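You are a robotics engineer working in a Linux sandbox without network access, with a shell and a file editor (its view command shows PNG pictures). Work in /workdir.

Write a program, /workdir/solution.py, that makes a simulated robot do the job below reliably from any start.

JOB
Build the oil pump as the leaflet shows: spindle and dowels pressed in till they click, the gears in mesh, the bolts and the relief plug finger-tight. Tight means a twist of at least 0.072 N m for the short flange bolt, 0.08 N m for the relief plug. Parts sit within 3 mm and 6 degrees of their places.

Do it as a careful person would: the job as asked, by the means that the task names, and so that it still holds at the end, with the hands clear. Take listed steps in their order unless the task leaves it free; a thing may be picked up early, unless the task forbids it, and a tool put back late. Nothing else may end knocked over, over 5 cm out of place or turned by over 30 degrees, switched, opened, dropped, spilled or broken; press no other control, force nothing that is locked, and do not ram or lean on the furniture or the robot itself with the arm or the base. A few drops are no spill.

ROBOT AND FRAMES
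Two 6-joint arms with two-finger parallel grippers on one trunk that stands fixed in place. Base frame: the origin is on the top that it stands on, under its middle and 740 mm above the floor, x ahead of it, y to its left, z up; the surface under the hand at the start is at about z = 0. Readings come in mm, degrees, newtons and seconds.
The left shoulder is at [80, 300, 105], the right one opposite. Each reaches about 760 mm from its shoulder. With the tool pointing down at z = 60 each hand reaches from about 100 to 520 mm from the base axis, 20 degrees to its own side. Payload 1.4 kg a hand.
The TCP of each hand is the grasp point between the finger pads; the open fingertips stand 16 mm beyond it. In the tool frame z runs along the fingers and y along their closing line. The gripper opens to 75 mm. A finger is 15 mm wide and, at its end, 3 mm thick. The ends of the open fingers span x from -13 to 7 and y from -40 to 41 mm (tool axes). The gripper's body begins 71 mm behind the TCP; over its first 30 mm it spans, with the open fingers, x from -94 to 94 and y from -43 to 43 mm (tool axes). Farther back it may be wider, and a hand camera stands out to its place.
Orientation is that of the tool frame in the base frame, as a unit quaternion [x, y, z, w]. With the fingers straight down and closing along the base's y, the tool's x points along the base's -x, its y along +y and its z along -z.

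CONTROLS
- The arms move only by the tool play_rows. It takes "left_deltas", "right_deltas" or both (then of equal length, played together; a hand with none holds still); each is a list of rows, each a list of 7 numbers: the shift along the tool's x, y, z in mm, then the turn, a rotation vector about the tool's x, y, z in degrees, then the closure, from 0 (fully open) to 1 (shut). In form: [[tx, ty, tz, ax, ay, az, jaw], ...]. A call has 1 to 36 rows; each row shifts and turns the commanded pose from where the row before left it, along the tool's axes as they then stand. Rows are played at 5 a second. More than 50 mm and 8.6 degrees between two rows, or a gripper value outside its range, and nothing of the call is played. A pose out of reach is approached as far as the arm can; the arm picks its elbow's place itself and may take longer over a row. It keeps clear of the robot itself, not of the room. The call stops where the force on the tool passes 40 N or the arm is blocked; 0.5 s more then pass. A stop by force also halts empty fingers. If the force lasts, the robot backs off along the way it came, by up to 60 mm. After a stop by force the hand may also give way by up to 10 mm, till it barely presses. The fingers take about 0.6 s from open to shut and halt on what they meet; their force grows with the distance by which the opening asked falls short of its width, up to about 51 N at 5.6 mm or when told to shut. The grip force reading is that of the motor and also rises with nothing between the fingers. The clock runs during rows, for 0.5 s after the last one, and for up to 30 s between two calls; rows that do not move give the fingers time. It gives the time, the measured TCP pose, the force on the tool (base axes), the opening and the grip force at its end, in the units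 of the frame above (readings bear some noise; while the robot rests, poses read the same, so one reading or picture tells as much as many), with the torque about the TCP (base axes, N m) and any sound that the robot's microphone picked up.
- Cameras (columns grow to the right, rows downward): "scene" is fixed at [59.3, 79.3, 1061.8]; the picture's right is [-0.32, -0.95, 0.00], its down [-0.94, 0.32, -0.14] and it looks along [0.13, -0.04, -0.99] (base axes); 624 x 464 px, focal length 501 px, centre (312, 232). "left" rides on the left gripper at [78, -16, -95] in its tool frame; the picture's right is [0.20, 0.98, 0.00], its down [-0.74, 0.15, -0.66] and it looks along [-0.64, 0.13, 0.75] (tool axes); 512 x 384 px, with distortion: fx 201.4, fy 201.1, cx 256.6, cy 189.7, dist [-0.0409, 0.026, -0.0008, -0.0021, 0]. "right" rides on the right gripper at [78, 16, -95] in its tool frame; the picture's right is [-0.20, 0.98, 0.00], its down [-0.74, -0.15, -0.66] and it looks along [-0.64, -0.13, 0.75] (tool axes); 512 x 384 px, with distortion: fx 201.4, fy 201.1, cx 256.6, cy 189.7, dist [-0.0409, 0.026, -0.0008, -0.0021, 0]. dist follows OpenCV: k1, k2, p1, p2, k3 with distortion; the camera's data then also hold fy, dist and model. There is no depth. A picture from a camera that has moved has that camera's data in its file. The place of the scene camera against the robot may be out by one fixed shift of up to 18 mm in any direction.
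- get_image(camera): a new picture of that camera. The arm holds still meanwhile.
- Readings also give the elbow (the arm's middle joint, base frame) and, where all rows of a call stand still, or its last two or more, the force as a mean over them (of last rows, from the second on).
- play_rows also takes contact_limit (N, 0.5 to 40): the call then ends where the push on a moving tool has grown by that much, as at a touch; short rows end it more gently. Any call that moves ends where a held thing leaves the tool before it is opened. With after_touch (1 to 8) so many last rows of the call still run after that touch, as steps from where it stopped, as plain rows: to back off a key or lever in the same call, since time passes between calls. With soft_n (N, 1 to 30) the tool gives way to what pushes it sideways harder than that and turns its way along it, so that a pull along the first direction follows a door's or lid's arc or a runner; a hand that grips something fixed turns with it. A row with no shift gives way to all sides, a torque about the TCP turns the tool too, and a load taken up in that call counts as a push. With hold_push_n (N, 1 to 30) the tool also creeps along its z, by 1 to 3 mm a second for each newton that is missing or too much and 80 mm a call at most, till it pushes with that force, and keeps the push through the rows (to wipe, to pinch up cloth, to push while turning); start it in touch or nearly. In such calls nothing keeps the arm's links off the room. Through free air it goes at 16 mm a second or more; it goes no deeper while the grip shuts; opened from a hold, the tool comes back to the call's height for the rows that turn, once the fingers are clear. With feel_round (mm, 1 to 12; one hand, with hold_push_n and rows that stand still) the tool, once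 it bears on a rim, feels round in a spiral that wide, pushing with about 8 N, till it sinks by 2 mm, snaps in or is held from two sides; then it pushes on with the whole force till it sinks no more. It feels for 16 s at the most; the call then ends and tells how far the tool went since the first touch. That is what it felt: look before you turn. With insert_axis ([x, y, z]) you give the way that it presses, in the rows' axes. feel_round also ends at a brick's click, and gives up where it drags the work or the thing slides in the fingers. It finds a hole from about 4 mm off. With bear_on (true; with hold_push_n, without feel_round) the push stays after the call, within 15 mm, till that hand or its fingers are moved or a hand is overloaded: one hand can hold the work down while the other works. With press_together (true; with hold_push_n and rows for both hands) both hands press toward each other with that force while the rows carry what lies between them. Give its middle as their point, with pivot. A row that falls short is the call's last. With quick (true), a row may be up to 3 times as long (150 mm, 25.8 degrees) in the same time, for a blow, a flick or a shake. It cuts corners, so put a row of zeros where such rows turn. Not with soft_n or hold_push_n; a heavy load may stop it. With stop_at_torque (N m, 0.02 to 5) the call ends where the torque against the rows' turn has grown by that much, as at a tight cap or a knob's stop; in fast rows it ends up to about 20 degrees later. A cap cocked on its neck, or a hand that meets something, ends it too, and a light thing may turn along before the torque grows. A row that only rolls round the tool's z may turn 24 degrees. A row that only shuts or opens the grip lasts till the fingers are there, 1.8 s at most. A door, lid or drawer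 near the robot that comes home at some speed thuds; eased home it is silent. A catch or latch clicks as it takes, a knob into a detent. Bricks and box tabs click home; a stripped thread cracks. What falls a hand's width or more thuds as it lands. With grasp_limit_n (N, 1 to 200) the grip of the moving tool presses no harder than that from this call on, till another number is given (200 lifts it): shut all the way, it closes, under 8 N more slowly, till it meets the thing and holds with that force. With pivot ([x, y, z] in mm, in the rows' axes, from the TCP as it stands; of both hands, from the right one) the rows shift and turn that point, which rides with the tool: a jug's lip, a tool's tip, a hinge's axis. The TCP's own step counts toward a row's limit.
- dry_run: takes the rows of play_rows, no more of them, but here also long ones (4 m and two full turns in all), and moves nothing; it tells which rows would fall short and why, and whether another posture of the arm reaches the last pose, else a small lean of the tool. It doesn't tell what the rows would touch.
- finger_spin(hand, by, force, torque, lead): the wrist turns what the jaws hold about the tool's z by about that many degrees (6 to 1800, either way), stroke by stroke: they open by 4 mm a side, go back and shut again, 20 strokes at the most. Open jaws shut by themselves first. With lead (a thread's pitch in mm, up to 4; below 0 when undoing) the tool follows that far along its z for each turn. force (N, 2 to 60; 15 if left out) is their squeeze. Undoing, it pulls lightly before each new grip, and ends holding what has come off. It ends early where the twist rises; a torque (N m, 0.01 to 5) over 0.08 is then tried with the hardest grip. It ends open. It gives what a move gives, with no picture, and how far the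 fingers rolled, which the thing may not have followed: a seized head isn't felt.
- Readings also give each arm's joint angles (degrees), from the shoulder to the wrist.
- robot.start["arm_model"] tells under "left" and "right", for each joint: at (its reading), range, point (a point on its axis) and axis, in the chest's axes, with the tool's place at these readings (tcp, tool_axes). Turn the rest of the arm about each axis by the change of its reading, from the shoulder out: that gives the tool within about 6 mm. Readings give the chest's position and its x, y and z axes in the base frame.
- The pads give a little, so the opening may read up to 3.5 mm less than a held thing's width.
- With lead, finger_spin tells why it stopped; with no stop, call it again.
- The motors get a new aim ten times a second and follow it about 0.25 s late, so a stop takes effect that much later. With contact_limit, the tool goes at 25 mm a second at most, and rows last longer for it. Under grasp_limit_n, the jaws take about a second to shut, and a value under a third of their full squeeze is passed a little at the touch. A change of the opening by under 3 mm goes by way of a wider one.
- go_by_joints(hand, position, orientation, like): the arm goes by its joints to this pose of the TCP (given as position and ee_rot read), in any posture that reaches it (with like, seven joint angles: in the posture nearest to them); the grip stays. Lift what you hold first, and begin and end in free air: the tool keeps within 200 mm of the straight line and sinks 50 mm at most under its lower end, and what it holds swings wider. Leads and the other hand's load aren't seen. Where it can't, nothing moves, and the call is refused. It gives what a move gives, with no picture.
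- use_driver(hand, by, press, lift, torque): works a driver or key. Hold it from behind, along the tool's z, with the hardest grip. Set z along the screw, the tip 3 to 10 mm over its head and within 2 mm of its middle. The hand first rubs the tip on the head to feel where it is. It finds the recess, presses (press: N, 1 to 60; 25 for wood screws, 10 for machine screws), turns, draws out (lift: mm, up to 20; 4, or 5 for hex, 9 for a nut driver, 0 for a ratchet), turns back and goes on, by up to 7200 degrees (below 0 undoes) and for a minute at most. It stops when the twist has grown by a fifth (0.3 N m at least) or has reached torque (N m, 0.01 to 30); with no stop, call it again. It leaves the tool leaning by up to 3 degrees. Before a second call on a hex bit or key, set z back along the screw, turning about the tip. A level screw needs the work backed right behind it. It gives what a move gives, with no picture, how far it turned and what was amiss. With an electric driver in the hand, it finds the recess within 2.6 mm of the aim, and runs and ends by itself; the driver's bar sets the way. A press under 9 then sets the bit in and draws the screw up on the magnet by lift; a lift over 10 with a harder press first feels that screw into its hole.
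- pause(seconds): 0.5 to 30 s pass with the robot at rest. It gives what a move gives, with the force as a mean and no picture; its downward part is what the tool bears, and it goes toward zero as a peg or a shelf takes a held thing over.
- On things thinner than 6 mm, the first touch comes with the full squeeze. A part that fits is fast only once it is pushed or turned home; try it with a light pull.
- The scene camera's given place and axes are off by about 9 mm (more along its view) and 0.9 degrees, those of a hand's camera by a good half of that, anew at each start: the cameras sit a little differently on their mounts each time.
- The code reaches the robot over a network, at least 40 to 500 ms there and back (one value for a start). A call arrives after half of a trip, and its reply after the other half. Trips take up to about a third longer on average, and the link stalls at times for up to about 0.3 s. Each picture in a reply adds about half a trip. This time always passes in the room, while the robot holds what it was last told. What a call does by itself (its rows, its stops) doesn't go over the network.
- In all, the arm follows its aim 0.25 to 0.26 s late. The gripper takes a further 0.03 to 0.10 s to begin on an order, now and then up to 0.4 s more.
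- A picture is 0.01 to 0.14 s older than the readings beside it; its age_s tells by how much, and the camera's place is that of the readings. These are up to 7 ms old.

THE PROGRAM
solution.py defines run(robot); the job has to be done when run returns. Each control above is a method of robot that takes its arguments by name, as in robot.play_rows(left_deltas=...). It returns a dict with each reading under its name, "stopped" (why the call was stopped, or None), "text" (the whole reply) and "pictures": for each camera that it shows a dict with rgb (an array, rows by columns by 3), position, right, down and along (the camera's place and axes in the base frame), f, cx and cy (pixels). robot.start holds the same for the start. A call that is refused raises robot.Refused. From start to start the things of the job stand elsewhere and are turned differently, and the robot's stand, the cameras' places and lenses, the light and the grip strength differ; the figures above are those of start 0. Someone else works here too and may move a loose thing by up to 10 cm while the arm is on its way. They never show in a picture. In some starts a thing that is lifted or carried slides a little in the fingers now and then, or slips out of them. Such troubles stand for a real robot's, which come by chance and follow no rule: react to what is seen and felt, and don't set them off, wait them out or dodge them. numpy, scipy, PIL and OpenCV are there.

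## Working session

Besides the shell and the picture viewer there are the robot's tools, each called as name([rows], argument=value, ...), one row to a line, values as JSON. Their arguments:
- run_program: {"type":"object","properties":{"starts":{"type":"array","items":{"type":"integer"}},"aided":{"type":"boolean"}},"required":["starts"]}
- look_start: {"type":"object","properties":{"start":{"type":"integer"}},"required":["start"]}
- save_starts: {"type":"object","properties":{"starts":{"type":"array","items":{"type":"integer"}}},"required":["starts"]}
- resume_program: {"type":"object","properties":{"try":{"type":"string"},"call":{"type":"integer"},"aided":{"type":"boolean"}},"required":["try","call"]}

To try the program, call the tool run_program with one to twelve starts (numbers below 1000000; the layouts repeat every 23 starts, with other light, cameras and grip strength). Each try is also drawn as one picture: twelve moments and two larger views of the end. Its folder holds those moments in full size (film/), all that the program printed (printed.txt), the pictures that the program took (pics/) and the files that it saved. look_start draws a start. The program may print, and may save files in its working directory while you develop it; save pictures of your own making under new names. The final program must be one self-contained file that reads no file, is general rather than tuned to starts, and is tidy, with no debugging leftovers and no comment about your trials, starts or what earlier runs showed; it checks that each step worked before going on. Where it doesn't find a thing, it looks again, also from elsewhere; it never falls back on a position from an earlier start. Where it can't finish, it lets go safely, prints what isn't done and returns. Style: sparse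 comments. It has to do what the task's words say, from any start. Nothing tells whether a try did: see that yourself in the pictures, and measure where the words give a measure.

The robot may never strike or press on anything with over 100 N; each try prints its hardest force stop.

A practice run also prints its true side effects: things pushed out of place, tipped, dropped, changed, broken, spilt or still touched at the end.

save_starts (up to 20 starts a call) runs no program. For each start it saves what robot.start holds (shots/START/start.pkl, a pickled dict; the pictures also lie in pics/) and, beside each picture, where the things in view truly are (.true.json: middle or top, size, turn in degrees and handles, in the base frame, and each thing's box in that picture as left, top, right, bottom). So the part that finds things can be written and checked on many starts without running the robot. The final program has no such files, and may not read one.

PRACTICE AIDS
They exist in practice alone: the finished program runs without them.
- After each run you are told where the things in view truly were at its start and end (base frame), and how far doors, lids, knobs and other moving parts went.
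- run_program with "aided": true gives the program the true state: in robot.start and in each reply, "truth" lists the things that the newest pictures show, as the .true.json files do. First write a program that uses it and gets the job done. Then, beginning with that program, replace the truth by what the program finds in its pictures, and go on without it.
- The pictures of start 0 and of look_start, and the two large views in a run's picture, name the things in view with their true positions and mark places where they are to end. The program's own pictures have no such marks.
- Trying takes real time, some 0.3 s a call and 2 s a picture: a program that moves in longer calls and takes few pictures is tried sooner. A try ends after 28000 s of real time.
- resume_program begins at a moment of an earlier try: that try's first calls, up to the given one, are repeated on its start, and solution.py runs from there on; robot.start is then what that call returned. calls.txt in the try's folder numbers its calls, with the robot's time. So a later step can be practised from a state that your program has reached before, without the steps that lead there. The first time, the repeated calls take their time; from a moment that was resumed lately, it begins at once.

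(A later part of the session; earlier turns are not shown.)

```bash
cd /workdir; ls runs/032_start139 runs/032_start139/film; cat runs/032_start139/printed.txt; cat runs/032_start141/printed.txt; ls runs/032_start139/pics | tail -6; cat tools/pc.py; cat tools/seq.py
```

```text
runs/032_start139:
calls.txt
film
film.png
pics
printed.txt
solution.py

runs/032_start139/film:
00_0s.png
01_37s.png
02_78s.png
03_171s.png
04_247s.png
05_346s.png
06_482s.png
07_663s.png
08_867s.png
09_1066s.png
10_1254s.png
11_1418s.png
cover: it slipped from the fingers
plunger: it slipped from the fingers
relief plug: it is no longer where it was
The pump is built.
drive gear: it slipped from the fingers
drive gear: it slipped from the fingers
drive gear: it slipped from the fingers
The pump is built.
688_right.json
688_right.png
696_right.json
696_right.png
700_right.json
700_right.png
# pc.py run cols size mm x,y,z calls... : crops of a run's own pictures round a place (read camera pose)
import sys,glob,json,cv2,numpy as np
run,cols,size,mm=sys.argv[1],int(sys.argv[2]),int(sys.argv[3]),float(sys.argv[4]);ims=[]
for a in sys.argv[5:]:
    if ',' in a: P=np.array(eval(a),float);continue
    lo,hi=(map(int,a.split('-')) if '-' in a else (int(a),int(a)))
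    for n in range(lo,hi+1):
      for f in glob.glob(f'/workdir/runs/{run}/pics/{n:03d}_*.png'):
        j=json.load(open(f[:-3]+'json'));R=np.column_stack([j['right'],j['down'],j['along']]);c=(P-j['position'])@R
        u=c[:2]/c[2]*j['f']+[j['cx'],j['cy']];h=mm*j['f']/c[2]
        if c[2]<0 or not(0<u[0]<512 and 0<u[1]<384) or (lo!=hi and c[2]>330): continue
        z=size/2/h;im=cv2.warpAffine(cv2.imread(f),np.array([[z,0,size/2-z*u[0]],[0,z,size/2-z*u[1]]]),(size,size),flags=cv2.INTER_CUBIC)
        cv2.putText(im,str(n),(2,12),0,.45,(0,0,255),1);ims.append(im)
while len(ims)%cols: ims.append(0*ims[0])
cv2.imwrite('/workdir/v/a.png',np.vstack([np.hstack(ims[k:k+cols]) for k in range(0,len(ims),cols)]))
import glob,json,sys,numpy as np
run,lo,hi=sys.argv[1],float(sys.argv[2]),float(sys.argv[3])
fs=sorted(glob.glob(f'/workdir/runs/{run}/pics/*.json'),key=lambda f:int(f.split('/')[-1].split('_')[0]))[3:]
calls=[l.split() for l in open(f'/workdir/runs/{run}/calls.txt')]
g=[i for i,c in enumerate(calls) if c[3]=='get_image']
for k,(f,i) in enumerate(zip(fs,g)):
    nxt=g[k+1] if k+1<len(g) else len(calls)
    if lo<float(calls[i][1])<hi:
        j=json.load(open(f));print(f.split('/')[-1][:-5],*calls[i][:2],np.round(j['position']),np.round(j['along'],2),*[round(float(b[1])-float(a[1]),1) for a,b in zip(calls[i:nxt],calls[i+1:nxt]) if b[3]=='play_rows'][:22])
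```

View /workdir/runs/032_start139/film.png

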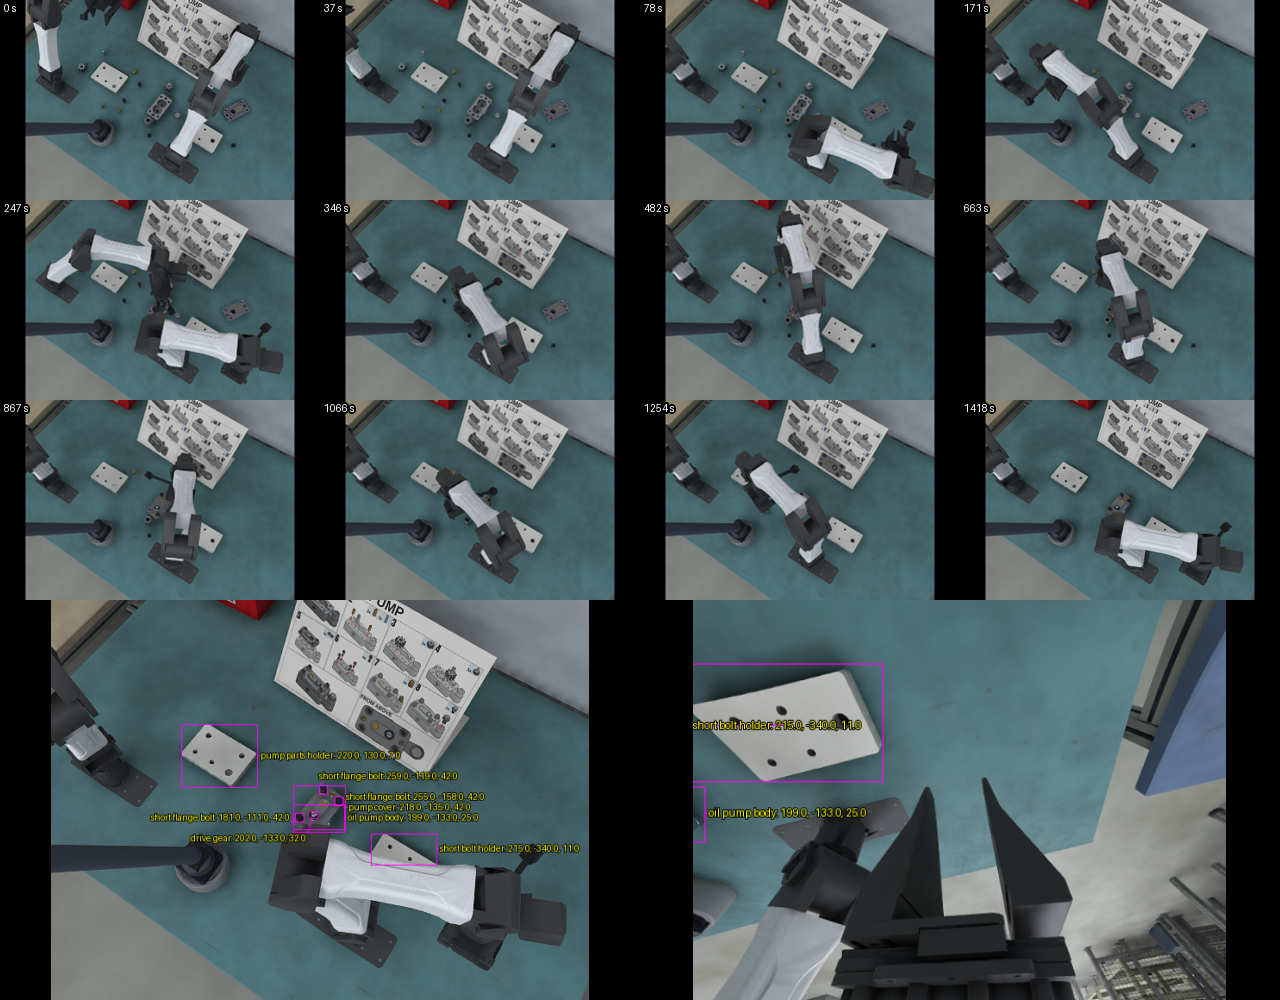

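```bash
cd /workdir/tools; python pc.py 032_start139 5 250 75 190,-132,45 560-700; cp ../v/a.png ../v/chk139.png; python seq.py 032_start139 1000 1500 | cut -c1-90
```

```text
568_right 515 1074.6 [337.   1. 193.] [-0.39  0.57 -0.72] 1.3 3.8 2.5 1.2 2.9 1.1 7.9 1.8 
582_left 529 1108.7 [378. 178. 213.] [-0.35 -0.62 -0.7 ] 3.4
585_left 532 1112.7 [203. 147. 225.] [ 0.5  -0.39 -0.77] 3.3
588_left 535 1116.7 [220. -34. 234.] [ 0.34  0.48 -0.81] 4.5 7.9 2.2
595_right 541 1139.2 [357.  30. 198.] [-0.54  0.39 -0.75] 1.3 3.8 1.1 2.6 2.7
603_right 549 1152.8 [ 248. -214.  208.] [-0.59  0.25 -0.77] 2.2 1.5
607_right 553 1157.9 [ 175. -187.  182.] [-0.36  0.61 -0.71] 3.3 2.6 2.6 1.8 1.3 1.2 1.7 1
616_right 562 1174.5 [ 176. -184.  187.] [-0.36  0.6  -0.71] 1.9
619_right 565 1178.0 [ 239. -287.  190.] [-0.12  0.67 -0.73] 5.6
623_right 568 1184.9 [159. -92. 226.] [ 0.29 -0.58 -0.76] 2.8
626_right 571 1188.4 [  86. -214.  217.] [ 0.7  -0.02 -0.71] 4.0
629_right 574 1193.5 [ 256. -342.  224.] [-0.08  0.66 -0.75] 4.2
632_right 577 1206.4 [  87. -229.  200.] [ 0.49 -0.08 -0.87] 1.3 3.6 2.1 1.1 2.6 3.0 3.5 2
651_right 596 1239.4 [  0. -68. 222.] [ 0.64  0.27 -0.72] 2.3
654_right 599 1242.4 [  74. -138.  218.] [ 0.31  0.64 -0.7 ] 3.3
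657_right 602 1246.5 [242. -74. 227.] [-0.55  0.4  -0.74] 8.2 2.1 7.8
664_left 608 1273.1 [105. 183. 106.] [ 0.19 -0.98 -0.1 ] 1.5 4.2 2.6 1.6 2.6 4.9
673_left 617 1293.2 [289.   1. 242.] [-0.07  0.16 -0.99] 4.3 2.6 1.3 1.4 1.3 1.1 1.2 2.2 4
688_right 631 1324.5 [269. -85. 193.] [-0.33  0.6  -0.73] 1.3 3.6 1.1 2.4 2.6
696_right 639 1337.5 [277. -18. 226.] [-0.63  0.12 -0.77] 1.9 1.6
700_right 643 1342.5 [ 207. -127.  209.] [-0.64  0.13 -0.76] 3.3 2.5 1.5 1.6 1.6 1.4 2.6 3
```

View /workdir/v/chk139.png

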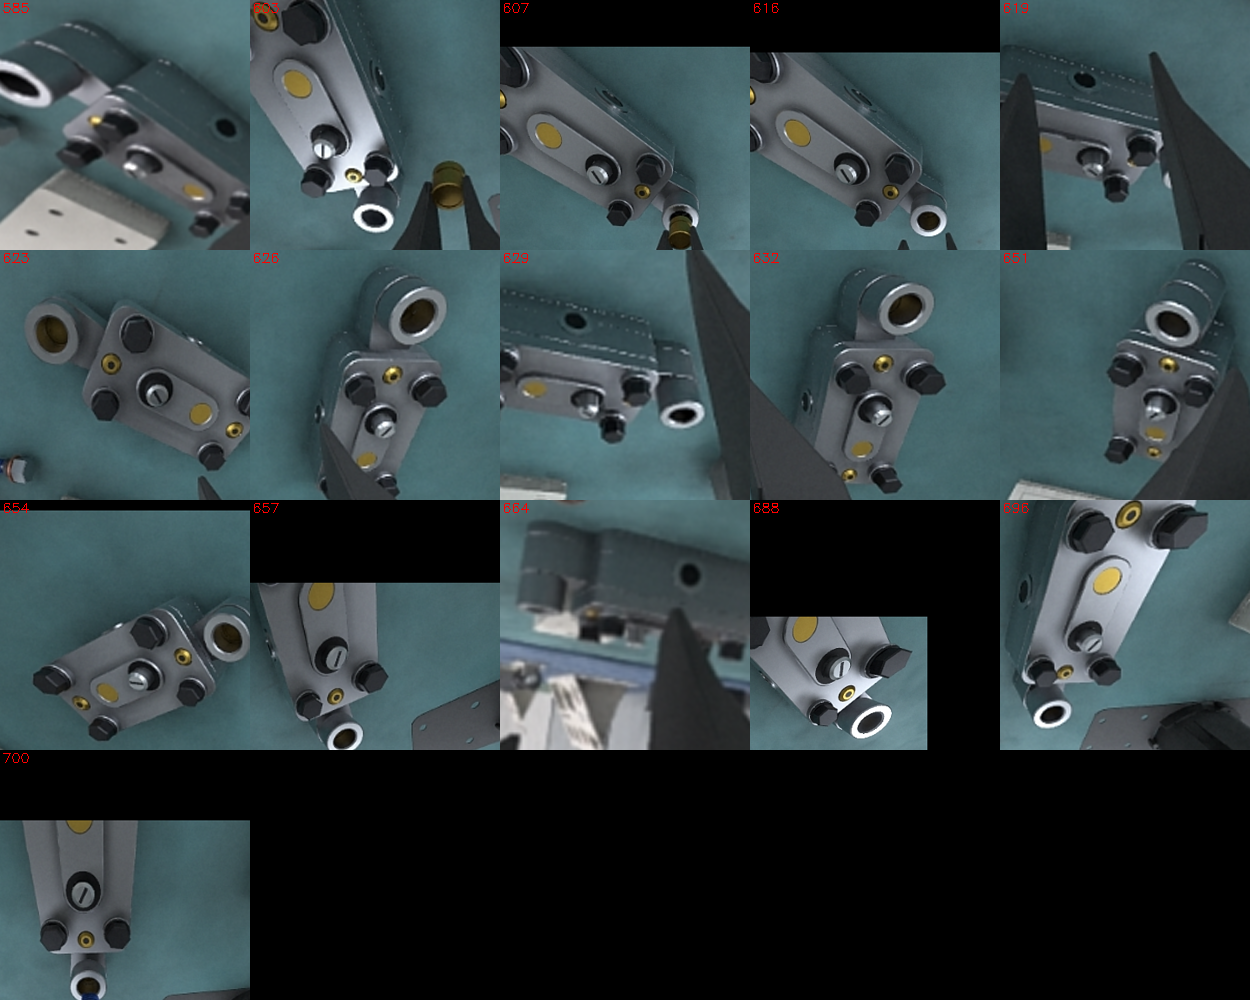

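View /workdir/runs/032_start141/film.png

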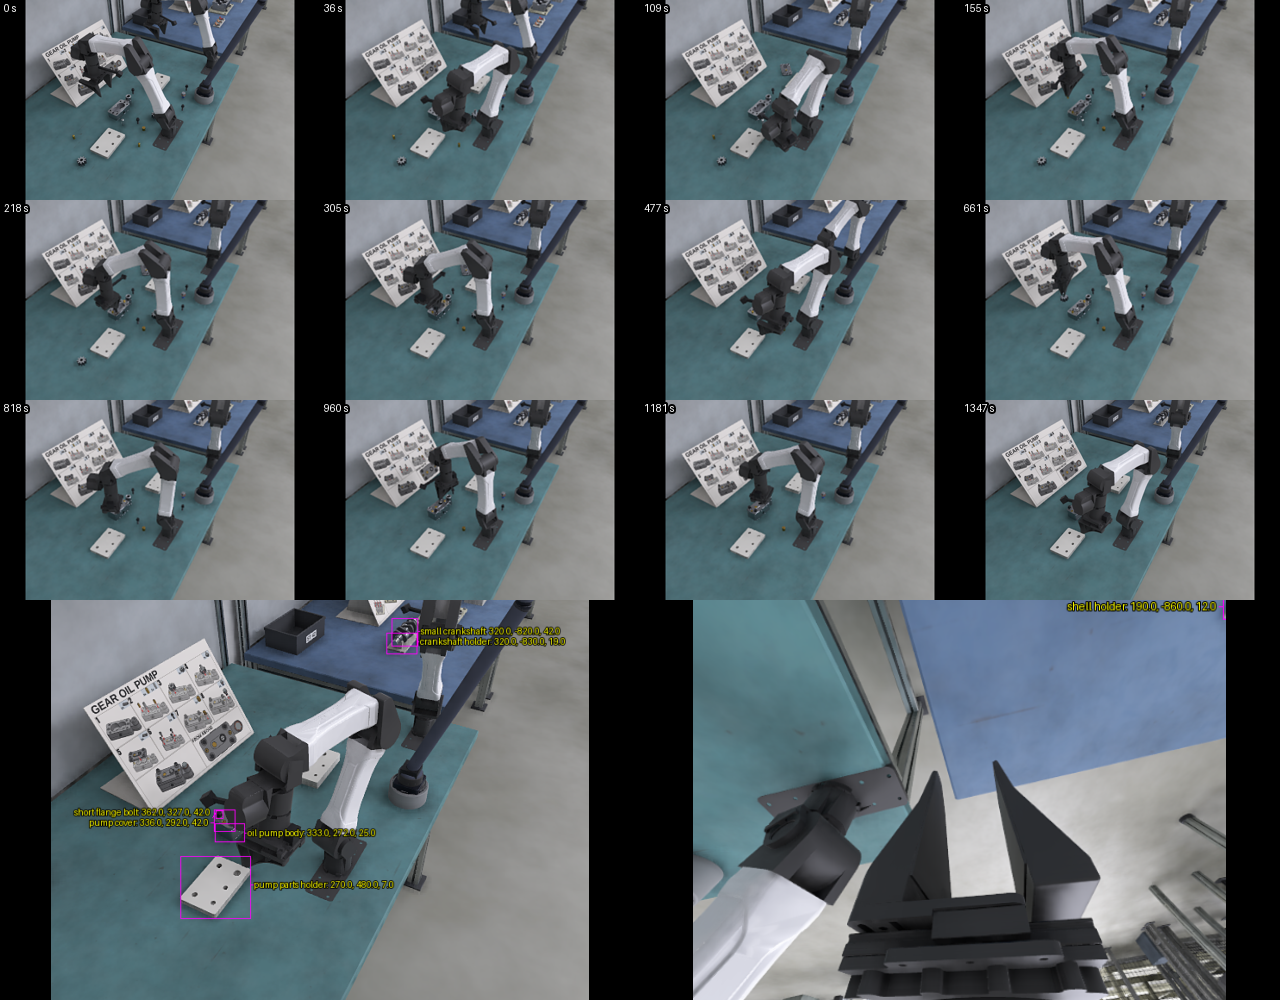

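```bash
cd /workdir/tools; for s in 135 136 141; do echo == $s; ls ../runs/032_start$s/pics/*.png | sed 's/.*\///' | sort -n | tail -9 | tr '\n' ' '; echo; done
python - <<'E'
import glob,cv2,numpy as np
rows=[]
for s in (135,136,141):
    fs=sorted(glob.glob(f'/workdir/runs/032_start{s}/pics/*.png'),key=lambda f:int(f.split('/')[-1].split('_')[0]))[-6:]
    ims=[]
    for f in fs:
        im=cv2.imread(f)[20:340,96:416]; im=cv2.resize(im,(260,260),interpolation=cv2.INTER_AREA)
        cv2.putText(im,f"{s}:{f.split('/')[-1][:-4]}",(2,12),0,.45,(0,0,255),1); ims.append(im)
    rows.append(np.hstack(ims))
cv2.imwrite('/workdir/v/chk3.png',np.vstack(rows))
E
```

```text
== 135
506_right.png 511_right.png 559_right.png 567_right.png 571_right.png 579_right.png 582_right.png 592_right.png 596_right.png 
== 136
685_left.png 689_left.png 732_left.png 740_left.png 744_left.png 755_left.png 763_right.png 773_right.png 777_right.png 
== 141
651_left.png 656_left.png 701_left.png 709_left.png 714_left.png 723_left.png 726_left.png 735_left.png 739_left.png 
```

View /workdir/v/chk3.png

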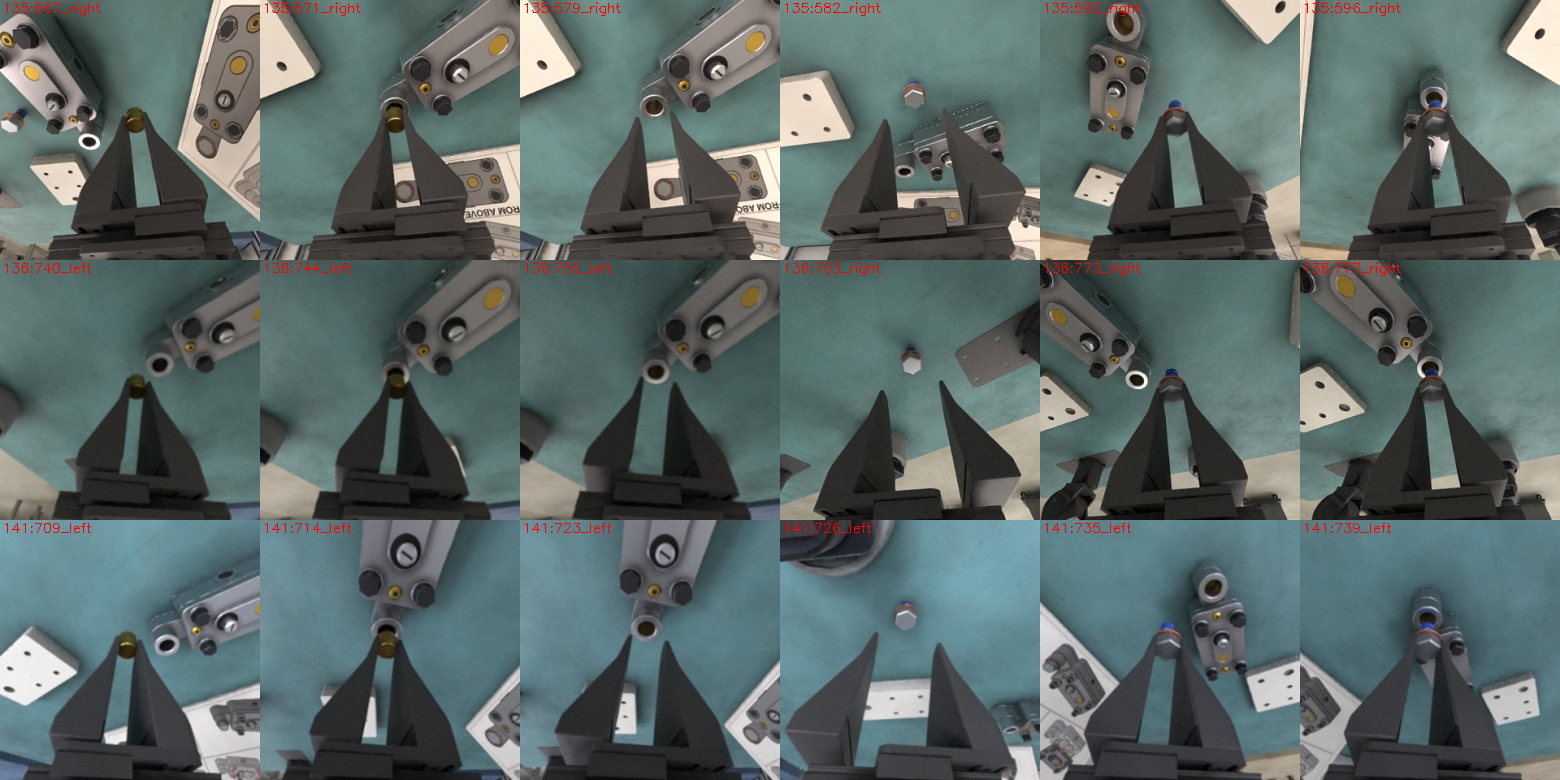

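run_program(starts=[123,124,125,126,127,128,129,130,131,132,133,146])

```text
start 123: the program ran to its end; ended at 1111 s after 549 calls; force stops 0; side effects: none; picture: runs/033_start123/film.png
truly, at the start (base frame, mm): oil pump body middle [263.0, -104.0, 25.0], turned 127.0 degrees; idler gear middle [411.0, 166.0, 10.0], turned 111.0 degrees; drive gear middle [341.0, 255.0, 28.0], turned 106.0 degrees; pump cover middle [339.0, -278.0, 8.0], turned 150.0 degrees; relief plunger middle [367.0, -12.0, 9.0], turned 6.0 degrees; idler spindle middle [152.0, -1.0, 20.0], turned 107.0 degrees; dowel middle [200.0, 237.0, 12.0], turned 99.0 degrees; short flange bolt middle [337.0, -407.0, 18.0], turned 119.0 degrees; short flange bolt middle [176.0, -213.0, 18.0], turned -83.0 degrees; short flange bolt middle [222.0, -223.0, 18.0], turned -52.0 degrees; short flange bolt middle [294.0, -360.0, 18.0], turned 149.0 degrees; relief plug middle [116.0, -194.0, 18.0], turned -130.0 degrees; short bolt holder middle [215.0, -340.0, 11.0], turned -90.0 degrees; leaflet middle [578.0, -117.0, 133.0], turned -77.0 degrees; pump parts holder middle [220.0, 130.0, 7.0], turned -90.0 degrees; red bench bin middle [640.0, 380.0, 38.0], turned -88.0 degrees
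truly, at the end (base frame, mm): oil pump body middle [264.0, -103.0, 25.0], turned 123.0 degrees; idler gear middle [284.0, -133.0, 24.0], turned 50.0 degrees; drive gear middle [267.0, -106.0, 32.0], turned 36.0 degrees; pump cover middle [275.0, -120.0, 42.0], turned 123.0 degrees; idler spindle middle [283.0, -133.0, 23.0], turned -114.0 degrees; dowel middle [251.0, -82.0, 35.0], turned -106.0 degrees; dowel middle [299.0, -157.0, 35.0], turned -33.0 degrees; short flange bolt middle [237.0, -98.0, 42.0], turned -134.0 degrees; short flange bolt middle [271.0, -76.0, 42.0], turned -77.0 degrees; short flange bolt middle [279.0, -163.0, 42.0], turned -24.0 degrees; short flange bolt middle [313.0, -142.0, 42.0], turned -72.0 degrees; relief plug middle [233.0, -54.0, 45.0], turned 16.0 degrees; short bolt holder middle [215.0, -340.0, 11.0], turned -90.0 degrees; pump parts holder middle [220.0, 130.0, 7.0], turned -90.0 degrees
drive gear: it doesn't go in
The pump is built.

start 124: the program ran to its end; ended at 2173 s after 1022 calls; force stops 0; side effects: none; picture: runs/033_start124/film.png
truly, at the start (base frame, mm): oil pump body middle [233.0, 122.0, 25.0], turned 0.0 degrees; idler gear middle [366.0, 226.0, 10.0], turned 46.0 degrees; drive gear middle [111.0, 167.0, 28.0], turned 0.0 degrees; pump cover middle [365.0, -11.0, 8.0], turned 86.0 degrees; relief plunger middle [437.0, 218.0, 9.0], turned 126.0 degrees; idler spindle middle [123.0, 375.0, 20.0], turned -154.0 degrees; dowel middle [376.0, 149.0, 12.0], turned -98.0 degrees; dowel middle [195.0, 200.0, 12.0], turned -103.0 degrees; short flange bolt middle [192.0, 23.0, 18.0], turned 26.0 degrees; short flange bolt middle [164.0, -186.0, 18.0], turned 118.0 degrees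; short flange bolt middle [419.0, 162.0, 18.0], turned -102.0 degrees; short flange bolt middle [74.0, -113.0, 18.0], turned -81.0 degrees; relief plug middle [446.0, 43.0, 18.0], turned -78.0 degrees; pump parts holder middle [270.0, 380.0, 7.0], turned -90.0 degrees; short bolt holder middle [265.0, -90.0, 11.0], turned -90.0 degrees; leaflet middle [625.0, 85.0, 133.0], turned -80.0 degrees
truly, at the end (base frame, mm): oil pump body middle [233.0, 121.0, 25.0], turned 0.0 degrees; idler gear middle [366.0, 226.0, 10.0], turned 46.0 degrees; drive gear middle [111.0, 167.0, 28.0], turned 0.0 degrees; pump cover middle [365.0, -11.0, 8.0], turned 86.0 degrees; relief plunger middle [437.0, 218.0, 9.0], turned 126.0 degrees; dowel middle [258.0, 121.0, 35.0], turned 42.0 degrees; dowel middle [169.0, 121.0, 35.0], turned -115.0 degrees; short flange bolt middle [192.0, 23.0, 18.0], turned 26.0 degrees; short flange bolt middle [164.0, -186.0, 18.0], turned 118.0 degrees; short flange bolt middle [419.0, 162.0, 18.0], turned -102.0 degrees; short flange bolt middle [74.0, -113.0, 18.0], turned -81.0 degrees; relief plug middle [446.0, 43.0, 18.0], turned -78.0 degrees; pump parts holder middle [270.0, 380.0, 7.0], turned -90.0 degrees; short bolt holder middle [265.0, -90.0, 11.0], turned -90.0 degrees
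spindle: no hand can take it where it is
spindle: the spindle isn't to be seen
spindle: the spindle isn't to be seen
spindle: no hand can take it where it is
spindle: the spindle isn't to be seen
spindle: the spindle isn't to be seen
spindle: the spindle isn't to be seen
spindle: no hand can take it where it is
Stopped: gave up on the spindle
Not fitted: spindle, idler gear, drive gear, cover, bolt, bolt, bolt, bolt, plunger, relief plug

start 125: the program ran to its end; ended at 1344 s after 706 calls; force stops 0; side effects: none; picture: runs/033_start125/film.png
truly, at the start (base frame, mm): oil pump body middle [281.0, -3.0, 25.0], turned -149.0 degrees; idler gear middle [115.0, 158.0, 10.0], turned -5.0 degrees; drive gear middle [446.0, 184.0, 28.0], turned 78.0 degrees; pump cover middle [440.0, -274.0, 8.0], turned 1.0 degrees; relief plunger middle [396.0, 24.0, 9.0], turned -112.0 degrees; idler spindle middle [141.0, 103.0, 20.0], turned 162.0 degrees; dowel middle [363.0, 155.0, 12.0], turned -27.0 degrees; dowel middle [440.0, 332.0, 12.0], turned 142.0 degrees; short flange bolt middle [150.0, -116.0, 18.0], turned 32.0 degrees; short flange bolt middle [399.0, -115.0, 18.0], turned 84.0 degrees; short flange bolt middle [107.0, -182.0, 18.0], turned 84.0 degrees; short flange bolt middle [463.0, -159.0, 18.0], turned -78.0 degrees; relief plug middle [64.0, -50.0, 18.0], turned 66.0 degrees; pump parts holder middle [270.0, 280.0, 7.0], turned -90.0 degrees; short bolt holder middle [265.0, -190.0, 11.0], turned -90.0 degrees; leaflet middle [609.0, 87.0, 133.0], turned -95.0 degrees
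truly, at the end (base frame, mm): oil pump body middle [282.0, -4.0, 25.0], turned -160.0 degrees; drive gear middle [285.0, -4.0, 32.0], turned -129.0 degrees; pump cover middle [300.0, 2.0, 42.0], turned -160.0 degrees; relief plunger middle [227.0, -25.0, 17.0], turned 56.0 degrees; dowel middle [342.0, 18.0, 35.0], turned 78.0 degrees; dowel middle [258.0, -13.0, 35.0], turned 9.0 degrees; short flange bolt middle [330.0, 35.0, 42.0], turned 73.0 degrees; short flange bolt middle [270.0, -30.0, 42.0], turned 98.0 degrees; short flange bolt middle [344.0, -3.0, 42.0], turned 124.0 degrees; short flange bolt middle [257.0, 8.0, 42.0], turned -77.0 degrees; relief plug middle [227.0, -25.0, 45.0], turned 118.0 degrees; pump parts holder middle [270.0, 280.0, 7.0], turned -90.0 degrees; short bolt holder middle [265.0, -190.0, 11.0], turned -90.0 degrees
dowel: it slipped from the fingers
dowel: it slipped from the fingers
The pump is built.

start 126: the program ran to its end; ended at 766 s after 347 calls; force stops 0; side effects: none; picture: runs/033_start126/film.png
truly, at the start (base frame, mm): oil pump body middle [319.0, 165.0, 25.0], turned -91.0 degrees; idler gear middle [418.0, 53.0, 10.0], turned -131.0 degrees; pump cover middle [349.0, -213.0, 8.0], turned -167.0 degrees; relief plunger middle [266.0, 27.0, 9.0], turned -178.0 degrees; idler spindle middle [346.0, 330.0, 20.0], turned 171.0 degrees; dowel middle [233.0, 232.0, 12.0], turned -149.0 degrees; dowel middle [223.0, 167.0, 12.0], turned 107.0 degrees; short flange bolt middle [441.0, -31.0, 18.0], turned 125.0 degrees; short flange bolt middle [343.0, -50.0, 18.0], turned 62.0 degrees; short flange bolt middle [187.0, 172.0, 18.0], turned -44.0 degrees; short flange bolt middle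 [195.0, 69.0, 18.0], turned -152.0 degrees; relief plug middle [190.0, 4.0, 18.0], turned -14.0 degrees; pump parts holder middle [220.0, 330.0, 7.0], turned -90.0 degrees; leaflet middle [580.0, 162.0, 133.0], turned -88.0 degrees; short bolt holder middle [215.0, -140.0, 11.0], turned -90.0 degrees; red bench bin middle [640.0, 580.0, 38.0], turned -88.0 degrees
truly, at the end (base frame, mm): oil pump body middle [130.0, -96.0, 39.0], turned -29.0 degrees; drive gear middle [95.0, 426.0, 28.0], turned 176.0 degrees; pump cover middle [349.0, -213.0, 8.0], turned -167.0 degrees; idler spindle middle [100.0, -79.0, 37.0], turned 49.0 degrees; dowel middle [74.0, -65.0, 38.0], turned 128.0 degrees; short flange bolt middle [187.0, 172.0, 18.0], turned -44.0 degrees; short flange bolt middle [195.0, 69.0, 18.0], turned -152.0 degrees; pump parts holder middle [220.0, 330.0, 7.0], turned -90.0 degrees; short bolt holder middle [216.0, -140.0, 11.0], turned -90.0 degrees
spindle: it slipped from the fingers
spindle: the left hand doesn't get to its place
spindle: the left hand doesn't get to its place
spindle: the left hand doesn't get to its place
spindle: the left hand doesn't get to its place
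spindle: the left hand doesn't get to its place
spindle: the left hand doesn't get to its place
spindle: the left hand doesn't get to its place
spindle: the left hand doesn't get to its place
spindle: the left hand doesn't get to its place
spindle: the left hand doesn't get to its place
spindle: the left hand doesn't get to its place
spindle: the left hand doesn't get to its place
spindle: the left hand doesn't get to its place
spindle: the left hand doesn't get to its place
spindle: the left hand doesn't get to its place
Stopped: gave up on the spindle
Not fitted: spindle, idler gear, drive gear, cover, bolt, bolt, bolt, bolt, plunger, relief plug

start 127: the program ran to its end; ended at 1041 s after 541 calls; force stops 0; side effects: none; picture: runs/033_start127/film.png
truly, at the start (base frame, mm): oil pump body middle [347.0, -142.0, 25.0], turned 23.0 degrees; idler gear middle [296.0, -15.0, 10.0], turned -119.0 degrees; drive gear middle [314.0, 345.0, 28.0], turned 137.0 degrees; pump cover middle [211.0, 12.0, 8.0], turned 102.0 degrees; relief plunger middle [404.0, 110.0, 9.0], turned 38.0 degrees; idler spindle middle [343.0, 9.0, 20.0], turned -6.0 degrees; dowel middle [365.0, 115.0, 12.0], turned -178.0 degrees; short flange bolt middle [335.0, 42.0, 18.0], turned 177.0 degrees; short flange bolt middle [354.0, -57.0, 18.0], turned -141.0 degrees; short flange bolt middle [437.0, -19.0, 18.0], turned -127.0 degrees; short flange bolt middle [465.0, 39.0, 18.0], turned 57.0 degrees; relief plug middle [386.0, -258.0, 18.0], turned -59.0 degrees; short bolt holder middle [265.0, -290.0, 11.0], turned -90.0 degrees; pump parts holder middle [270.0, 180.0, 7.0], turned -90.0 degrees; leaflet middle [627.0, -72.0, 133.0], turned -79.0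 degrees; red bench bin middle [690.0, 430.0, 38.0], turned -88.0 degrees
truly, at the end (base frame, mm): oil pump body middle [349.0, -142.0, 25.0], turned 20.0 degrees; drive gear middle [346.0, -143.0, 32.0], turned -40.0 degrees; pump cover middle [331.0, -149.0, 42.0], turned 20.0 degrees; relief plunger middle [404.0, -121.0, 17.0], turned -160.0 degrees; short flange bolt middle [360.0, -116.0, 42.0], turned 114.0 degrees; short flange bolt middle [301.0, -181.0, 42.0], turned -20.0 degrees; short flange bolt middle [287.0, -143.0, 42.0], turned -126.0 degrees; short flange bolt middle [374.0, -154.0, 42.0], turned 49.0 degrees; relief plug middle [404.0, -121.0, 45.0], turned 72.0 degrees; short bolt holder middle [265.0, -290.0, 11.0], turned -90.0 degrees; pump parts holder middle [270.0, 180.0, 7.0], turned -90.0 degrees
The pump is built.

start 128: the program ran to its end; ended at 1150 s after 557 calls; force stops 0; side effects: none; picture: runs/033_start128/film.png
truly, at the start (base frame, mm): oil pump body middle [115.0, 76.0, 25.0], turned -89.0 degrees; idler gear middle [414.0, 299.0, 10.0], turned 167.0 degrees; drive gear middle [266.0, 515.0, 28.0], turned 178.0 degrees; pump cover middle [334.0, 108.0, 8.0], turned -73.0 degrees; relief plunger middle [405.0, 196.0, 9.0], turned -49.0 degrees; dowel middle [449.0, 168.0, 12.0], turned 82.0 degrees; dowel middle [350.0, 239.0, 12.0], turned -63.0 degrees; short flange bolt middle [335.0, -64.0, 18.0], turned 24.0 degrees; short flange bolt middle [196.0, 86.0, 18.0], turned -21.0 degrees; short flange bolt middle [220.0, 22.0, 18.0], turned 50.0 degrees; short flange bolt middle [177.0, -98.0, 18.0], turned 57.0 degrees; relief plug middle [354.0, -109.0, 18.0], turned -163.0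 degrees; pump parts holder middle [270.0, 380.0, 7.0], turned -90.0 degrees; short bolt holder middle [265.0, -90.0, 11.0], turned -90.0 degrees; leaflet middle [616.0, 54.0, 133.0], turned -100.0 degrees
truly, at the end (base frame, mm): oil pump body middle [133.0, 78.0, 25.0], turned -94.0 degrees; drive gear middle [133.0, 81.0, 32.0], turned 146.0 degrees; pump cover middle [135.0, 97.0, 42.0], turned -94.0 degrees; relief plunger middle [130.0, 19.0, 17.0], turned 78.0 degrees; dowel middle [137.0, 141.0, 35.0], turned -130.0 degrees; dowel middle [132.0, 53.0, 35.0], turned 170.0 degrees; short flange bolt middle [112.0, 59.0, 42.0], turned 118.0 degrees; short flange bolt middle [157.0, 135.0, 42.0], turned 61.0 degrees; short flange bolt middle [117.0, 137.0, 42.0], turned 169.0 degrees; short flange bolt middle [152.0, 57.0, 42.0], turned 65.0 degrees; relief plug middle [130.0, 19.0, 45.0], turned -78.0 degrees; pump parts holder middle [270.0, 380.0, 7.0], turned -90.0 degrees; short bolt holder middle [265.0, -90.0, 11.0], turned -90.0 degrees
plunger: the fingers missed it
The pump is built.

start 129: the program ran to its end; ended at 1155 s after 590 calls; force stops 0; side effects: none; picture: runs/033_start129/film.png
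truly, at the start (base frame, mm): oil pump body middle [232.0, 103.0, 25.0], turned -4.0 degrees; idler gear middle [465.0, 517.0, 10.0], turned -65.0 degrees; drive gear middle [360.0, 337.0, 28.0], turned 73.0 degrees; pump cover middle [471.0, -48.0, 8.0], turned 164.0 degrees; relief plunger middle [167.0, 200.0, 9.0], turned 179.0 degrees; idler spindle middle [355.0, 123.0, 20.0], turned 93.0 degrees; dowel middle [130.0, 198.0, 12.0], turned 37.0 degrees; dowel middle [407.0, 269.0, 12.0], turned 10.0 degrees; short flange bolt middle [403.0, 225.0, 18.0], turned -97.0 degrees; short flange bolt middle [438.0, -162.0, 18.0], turned 179.0 degrees; short flange bolt middle [315.0, 0.0, 18.0], turned 17.0 degrees; short flange bolt middle [365.0, -151.0, 18.0], turned 166.0 degrees; relief plug middle [119.0, 67.0, 18.0], turned -61.0 degrees; leaflet middle [539.0, 242.0, 133.0], turned -93.0 degrees; pump parts holder middle [270.0, 380.0, 7.0], turned -90.0 degrees; short bolt holder middle [265.0, -90.0, 11.0], turned -90.0 degrees
truly, at the end (base frame, mm): oil pump body middle [238.0, 105.0, 25.0], turned -3.0 degrees; drive gear middle [234.0, 105.0, 32.0], turned 167.0 degrees; pump cover middle [219.0, 106.0, 42.0], turned -3.0 degrees; relief plunger middle [297.0, 101.0, 17.0], turned -145.0 degrees; dowel middle [263.0, 103.0, 35.0], turned 54.0 degrees; dowel middle [175.0, 109.0, 35.0], turned -20.0 degrees; short flange bolt middle [259.0, 124.0, 42.0], turned 62.0 degrees; short flange bolt middle [257.0, 84.0, 42.0], turned 101.0 degrees; short flange bolt middle [179.0, 89.0, 42.0], turned 1.0 degrees; short flange bolt middle [181.0, 128.0, 42.0], turned -109.0 degrees; relief plug middle [297.0, 101.0, 45.0], turned 15.0 degrees; pump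 parts holder middle [270.0, 380.0, 7.0], turned -90.0 degrees; short bolt holder middle [265.0, -90.0, 11.0], turned -90.0 degrees
The pump is built.

start 130: the program ran to its end; ended at 2374 s after 1212 calls; force stops 0; side effects: none; picture: runs/033_start130/film.png
truly, at the start (base frame, mm): oil pump body middle [368.0, 199.0, 25.0], turned -2.0 degrees; idler gear middle [216.0, 208.0, 10.0], turned 29.0 degrees; drive gear middle [408.0, 291.0, 28.0], turned -157.0 degrees; pump cover middle [165.0, 101.0, 8.0], turned -30.0 degrees; relief plunger middle [222.0, 516.0, 9.0], turned -130.0 degrees; idler spindle middle [391.0, 380.0, 20.0], turned 147.0 degrees; dowel middle [143.0, 239.0, 12.0], turned -179.0 degrees; dowel middle [138.0, 296.0, 12.0], turned -28.0 degrees; short flange bolt middle [409.0, -173.0, 18.0], turned -54.0 degrees; short flange bolt middle [320.0, 79.0, 18.0], turned 167.0 degrees; short flange bolt middle [441.0, 67.0, 18.0], turned -134.0 degrees; short flange bolt middle [267.0, 128.0, 18.0], turned 100.0 degrees; relief plug middle [257.0, -205.0, 18.0], turned -18.0 degrees; pump parts holder middle [270.0, 380.0, 7.0], turned -90.0 degrees; short bolt holder middle [265.0, -90.0, 11.0], turned -90.0 degrees; leaflet middle [612.0, 89.0, 133.0], turned -101.0 degrees
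truly, at the end (base frame, mm): oil pump body middle [370.0, 195.0, 25.0], turned 1.0 degrees; idler gear middle [335.0, 195.0, 24.0], turned 22.0 degrees; drive gear middle [367.0, 194.0, 32.0], turned -59.0 degrees; pump cover middle [341.0, 246.0, 25.0], turned 1.0 degrees; relief plunger middle [222.0, 516.0, 9.0], turned -130.0 degrees; idler spindle middle [335.0, 194.0, 23.0], turned 30.0 degrees; short flange bolt middle [409.0, -173.0, 18.0], turned -54.0 degrees; short flange bolt middle [320.0, 79.0, 18.0], turned 167.0 degrees; short flange bolt middle [441.0, 67.0, 18.0], turned -134.0 degrees; short flange bolt middle [267.0, 128.0, 18.0], turned 100.0 degrees; relief plug middle [257.0, -205.0, 18.0], turned -18.0 degrees; pump parts holder middle [270.0, 380.0, 7.0], turned -90.0 degrees; short bolt holder middle [265.0, -96.0, 11.0], turned -89.0 degrees
cover: it slipped from the fingers
cover: the fingers missed it
cover: the cover isn't to be seen
cover: the cover isn't to be seen
cover: the cover isn't to be seen
cover: the cover isn't to be seen
cover: the cover isn't to be seen
cover: the cover isn't to be seen
cover: the cover isn't to be seen
cover: the cover isn't to be seen
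cover: the cover isn't to be seen
cover: the cover isn't to be seen
cover: the cover isn't to be seen
Stopped: gave up on the cover
Not fitted: cover, bolt, bolt, bolt, bolt, plunger, relief plug

start 131: the program ran to its end; ended at 1026 s after 523 calls; force stops 0; side effects: none; picture: runs/033_start131/film.png
truly, at the start (base frame, mm): oil pump body middle [294.0, 177.0, 25.0], turned -31.0 degrees; idler gear middle [497.0, 559.0, 10.0], turned -119.0 degrees; drive gear middle [452.0, 146.0, 28.0], turned -76.0 degrees; pump cover middle [297.0, -178.0, 8.0], turned -146.0 degrees; relief plunger middle [422.0, 95.0, 9.0], turned -45.0 degrees; idler spindle middle [578.0, 288.0, 20.0], turned 29.0 degrees; dowel middle [311.0, 269.0, 12.0], turned -10.0 degrees; short flange bolt middle [422.0, 197.0, 18.0], turned 155.0 degrees; short flange bolt middle [325.0, 395.0, 18.0], turned 112.0 degrees; short flange bolt middle [123.0, 82.0, 18.0], turned -116.0 degrees; short flange bolt middle [329.0, 7.0, 18.0], turned 10.0 degrees; relief plug middle [483.0, 84.0, 18.0], turned 93.0 degrees; pump parts holder middle [530.0, 361.0, 7.0], turned -135.0 degrees; leaflet middle [572.0, -15.0, 133.0], turned -134.0 degrees; short bolt holder middle [194.0, 32.0, 11.0], turned -135.0 degrees
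truly, at the end (base frame, mm): oil pump body middle [294.0, 176.0, 25.0], turned -31.0 degrees; drive gear middle [290.0, 177.0, 32.0], turned -131.0 degrees; pump cover middle [277.0, 186.0, 42.0], turned -31.0 degrees; relief plunger middle [344.0, 145.0, 17.0], turned -112.0 degrees; dowel middle [315.0, 163.0, 35.0], turned -129.0 degrees; dowel middle [239.0, 209.0, 35.0], turned -144.0 degrees; short flange bolt middle [254.0, 224.0, 42.0], turned 163.0 degrees; short flange bolt middle [233.0, 189.0, 42.0], turned -149.0 degrees; short flange bolt middle [300.0, 149.0, 42.0], turned -77.0 degrees; short flange bolt middle [321.0, 183.0, 42.0], turned 4.0 degrees; relief plug middle [344.0, 146.0, 45.0], turned 72.0 degrees; grey bench bin middle [28.0, -735.0, 38.0], turned -139.0 degrees; pump parts holder middle [530.0, 361.0, 7.0], turned -135.0 degrees
The pump is built.

start 132: the program ran to its end; ended at 1989 s after 837 calls; force stops 0; side effects: none; picture: runs/033_start132/film.png
truly, at the start (base frame, mm): oil pump body middle [359.0, -33.0, 25.0], turned 44.0 degrees; idler gear middle [385.0, 130.0, 10.0], turned -50.0 degrees; drive gear middle [174.0, 270.0, 28.0], turned 65.0 degrees; pump cover middle [424.0, -267.0, 8.0], turned -4.0 degrees; relief plunger middle [286.0, 250.0, 9.0], turned -144.0 degrees; idler spindle middle [434.0, 199.0, 20.0], turned 148.0 degrees; dowel middle [331.0, 268.0, 12.0], turned 0.0 degrees; dowel middle [28.0, 88.0, 12.0], turned 22.0 degrees; short flange bolt middle [403.0, -134.0, 18.0], turned -38.0 degrees; short flange bolt middle [242.0, -149.0, 18.0], turned 80.0 degrees; short flange bolt middle [218.0, -52.0, 18.0], turned -71.0 degrees; short flange bolt middle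 [241.0, -110.0, 18.0], turned -117.0 degrees; relief plug middle [316.0, -179.0, 18.0], turned -56.0 degrees; short bolt holder middle [265.0, -340.0, 11.0], turned -90.0 degrees; pump parts holder middle [270.0, 130.0, 7.0], turned -90.0 degrees; leaflet middle [618.0, -66.0, 133.0], turned -85.0 degrees
truly, at the end (base frame, mm): oil pump body middle [359.0, -33.0, 25.0], turned 44.0 degrees; idler gear middle [385.0, 130.0, 10.0], turned -50.0 degrees; drive gear middle [174.0, 270.0, 28.0], turned 65.0 degrees; pump cover middle [424.0, -267.0, 8.0], turned -4.0 degrees; relief plunger middle [286.0, 250.0, 9.0], turned -144.0 degrees; idler spindle middle [434.0, 199.0, 20.0], turned 148.0 degrees; dowel middle [313.0, -77.0, 35.0], turned -45.0 degrees; dowel middle [111.0, -40.0, 12.0], turned 75.0 degrees; short flange bolt middle [403.0, -134.0, 18.0], turned -38.0 degrees; short flange bolt middle [242.0, -149.0, 18.0], turned 80.0 degrees; short flange bolt middle [218.0, -52.0, 18.0], turned -71.0 degrees; short flange bolt middle [241.0, -110.0, 18.0], turned -117.0 degrees; relief plug middle [316.0, -179.0, 18.0], turned -56.0 degrees; short bolt holder middle [265.0, -340.0, 11.0], turned -90.0 degrees; pump parts holder middle [270.0, 130.0, 7.0], turned -90.0 degrees
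dowel: it slipped from the fingers
Stopped: gave up on the dowel
Not fitted: dowel, spindle, idler gear, drive gear, cover, bolt, bolt, bolt, bolt, plunger, relief plug

start 133: the program ran to its end; ended at 1349 s after 641 calls; force stops 0; side effects: none; picture: runs/033_start133/film.png
truly, at the start (base frame, mm): oil pump body middle [155.0, -2.0, 25.0], turned 74.0 degrees; idler gear middle [346.0, 104.0, 10.0], turned 147.0 degrees; drive gear middle [201.0, 356.0, 28.0], turned 173.0 degrees; pump cover middle [363.0, -59.0, 8.0], turned 87.0 degrees; relief plunger middle [142.0, 243.0, 9.0], turned -15.0 degrees; idler spindle middle [404.0, 240.0, 20.0], turned 128.0 degrees; dowel middle [261.0, 40.0, 12.0], turned -47.0 degrees; dowel middle [288.0, -77.0, 12.0], turned -65.0 degrees; short flange bolt middle [398.0, -230.0, 18.0], turned 22.0 degrees; short flange bolt middle [422.0, 45.0, 18.0], turned -123.0 degrees; short flange bolt middle [203.0, -348.0, 18.0], turned 1.0 degrees; short flange bolt middle [358.0, 49.0, 18.0], turned -89.0 degrees; relief plug middle [386.0, -285.0, 18.0], turned -168.0 degrees; pump parts holder middle [270.0, 230.0, 7.0], turned -90.0 degrees; short bolt holder middle [265.0, -240.0, 11.0], turned -90.0 degrees; leaflet middle [580.0, 6.0, 133.0], turned -90.0 degrees
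truly, at the end (base frame, mm): oil pump body middle [156.0, -4.0, 25.0], turned 73.0 degrees; drive gear middle [155.0, -8.0, 32.0], turned -77.0 degrees; pump cover middle [150.0, -23.0, 42.0], turned 73.0 degrees; dowel middle [163.0, 20.0, 35.0], turned -132.0 degrees; dowel middle [137.0, -65.0, 35.0], turned -31.0 degrees; short flange bolt middle [180.0, 9.0, 42.0], turned -22.0 degrees; short flange bolt middle [142.0, 20.0, 42.0], turned 177.0 degrees; short flange bolt middle [120.0, -54.0, 42.0], turned 144.0 degrees; short flange bolt middle [158.0, -66.0, 42.0], turned 8.0 degrees; relief plug middle [172.0, 52.0, 45.0], turned -125.0 degrees; short bolt holder middle [265.0, -240.0, 11.0], turned -90.0 degrees; pump parts holder middle [270.0, 230.0, 7.0], turned -90.0 degrees
cover: it slipped from the fingers
cover: it slipped from the fingers
bolt: it slipped from the fingers
The pump is built.

start 146: the program ran to its end; ended at 1065 s after 517 calls; force stops 0; side effects: none; picture: runs/033_start146/film.png
truly, at the start (base frame, mm): oil pump body middle [263.0, -104.0, 25.0], turned 127.0 degrees; idler gear middle [411.0, 166.0, 10.0], turned 111.0 degrees; drive gear middle [341.0, 255.0, 28.0], turned 106.0 degrees; pump cover middle [339.0, -278.0, 8.0], turned 150.0 degrees; relief plunger middle [367.0, -12.0, 9.0], turned 6.0 degrees; idler spindle middle [152.0, -1.0, 20.0], turned 107.0 degrees; dowel middle [200.0, 237.0, 12.0], turned 99.0 degrees; dowel middle [287.0, 55.0, 12.0], turned -172.0 degrees; short flange bolt middle [337.0, -407.0, 18.0], turned 119.0 degrees; short flange bolt middle [176.0, -213.0, 18.0], turned -83.0 degrees; short flange bolt middle [222.0, -223.0, 18.0], turned -52.0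 degrees; short flange bolt middle [294.0, -360.0, 18.0], turned 149.0 degrees; relief plug middle [116.0, -194.0, 18.0], turned -130.0 degrees; short bolt holder middle [215.0, -340.0, 11.0], turned -90.0 degrees; leaflet middle [578.0, -117.0, 133.0], turned -77.0 degrees; pump parts holder middle [220.0, 130.0, 7.0], turned -90.0 degrees
truly, at the end (base frame, mm): oil pump body middle [263.0, -104.0, 25.0], turned 121.0 degrees; idler gear middle [281.0, -134.0, 24.0], turned 50.0 degrees; drive gear middle [265.0, -106.0, 32.0], turned 70.0 degrees; pump cover middle [273.0, -120.0, 42.0], turned 121.0 degrees; idler spindle middle [281.0, -134.0, 23.0], turned -127.0 degrees; dowel middle [250.0, -82.0, 36.0], turned -106.0 degrees; dowel middle [295.0, -159.0, 35.0], turned -26.0 degrees; short flange bolt middle [310.0, -144.0, 42.0], turned -136.0 degrees; short flange bolt middle [236.0, -97.0, 42.0], turned -16.0 degrees; short flange bolt middle [275.0, -164.0, 42.0], turned -24.0 degrees; short flange bolt middle [270.0, -77.0, 42.0], turned -160.0 degrees; relief plug middle [233.0, -53.0, 45.0], turned 10.0 degrees; short bolt holder middle [215.0, -340.0, 11.0], turned -90.0 degrees; pump parts holder middle [220.0, 130.0, 7.0], turned -90.0 degrees
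The pump is built.
```

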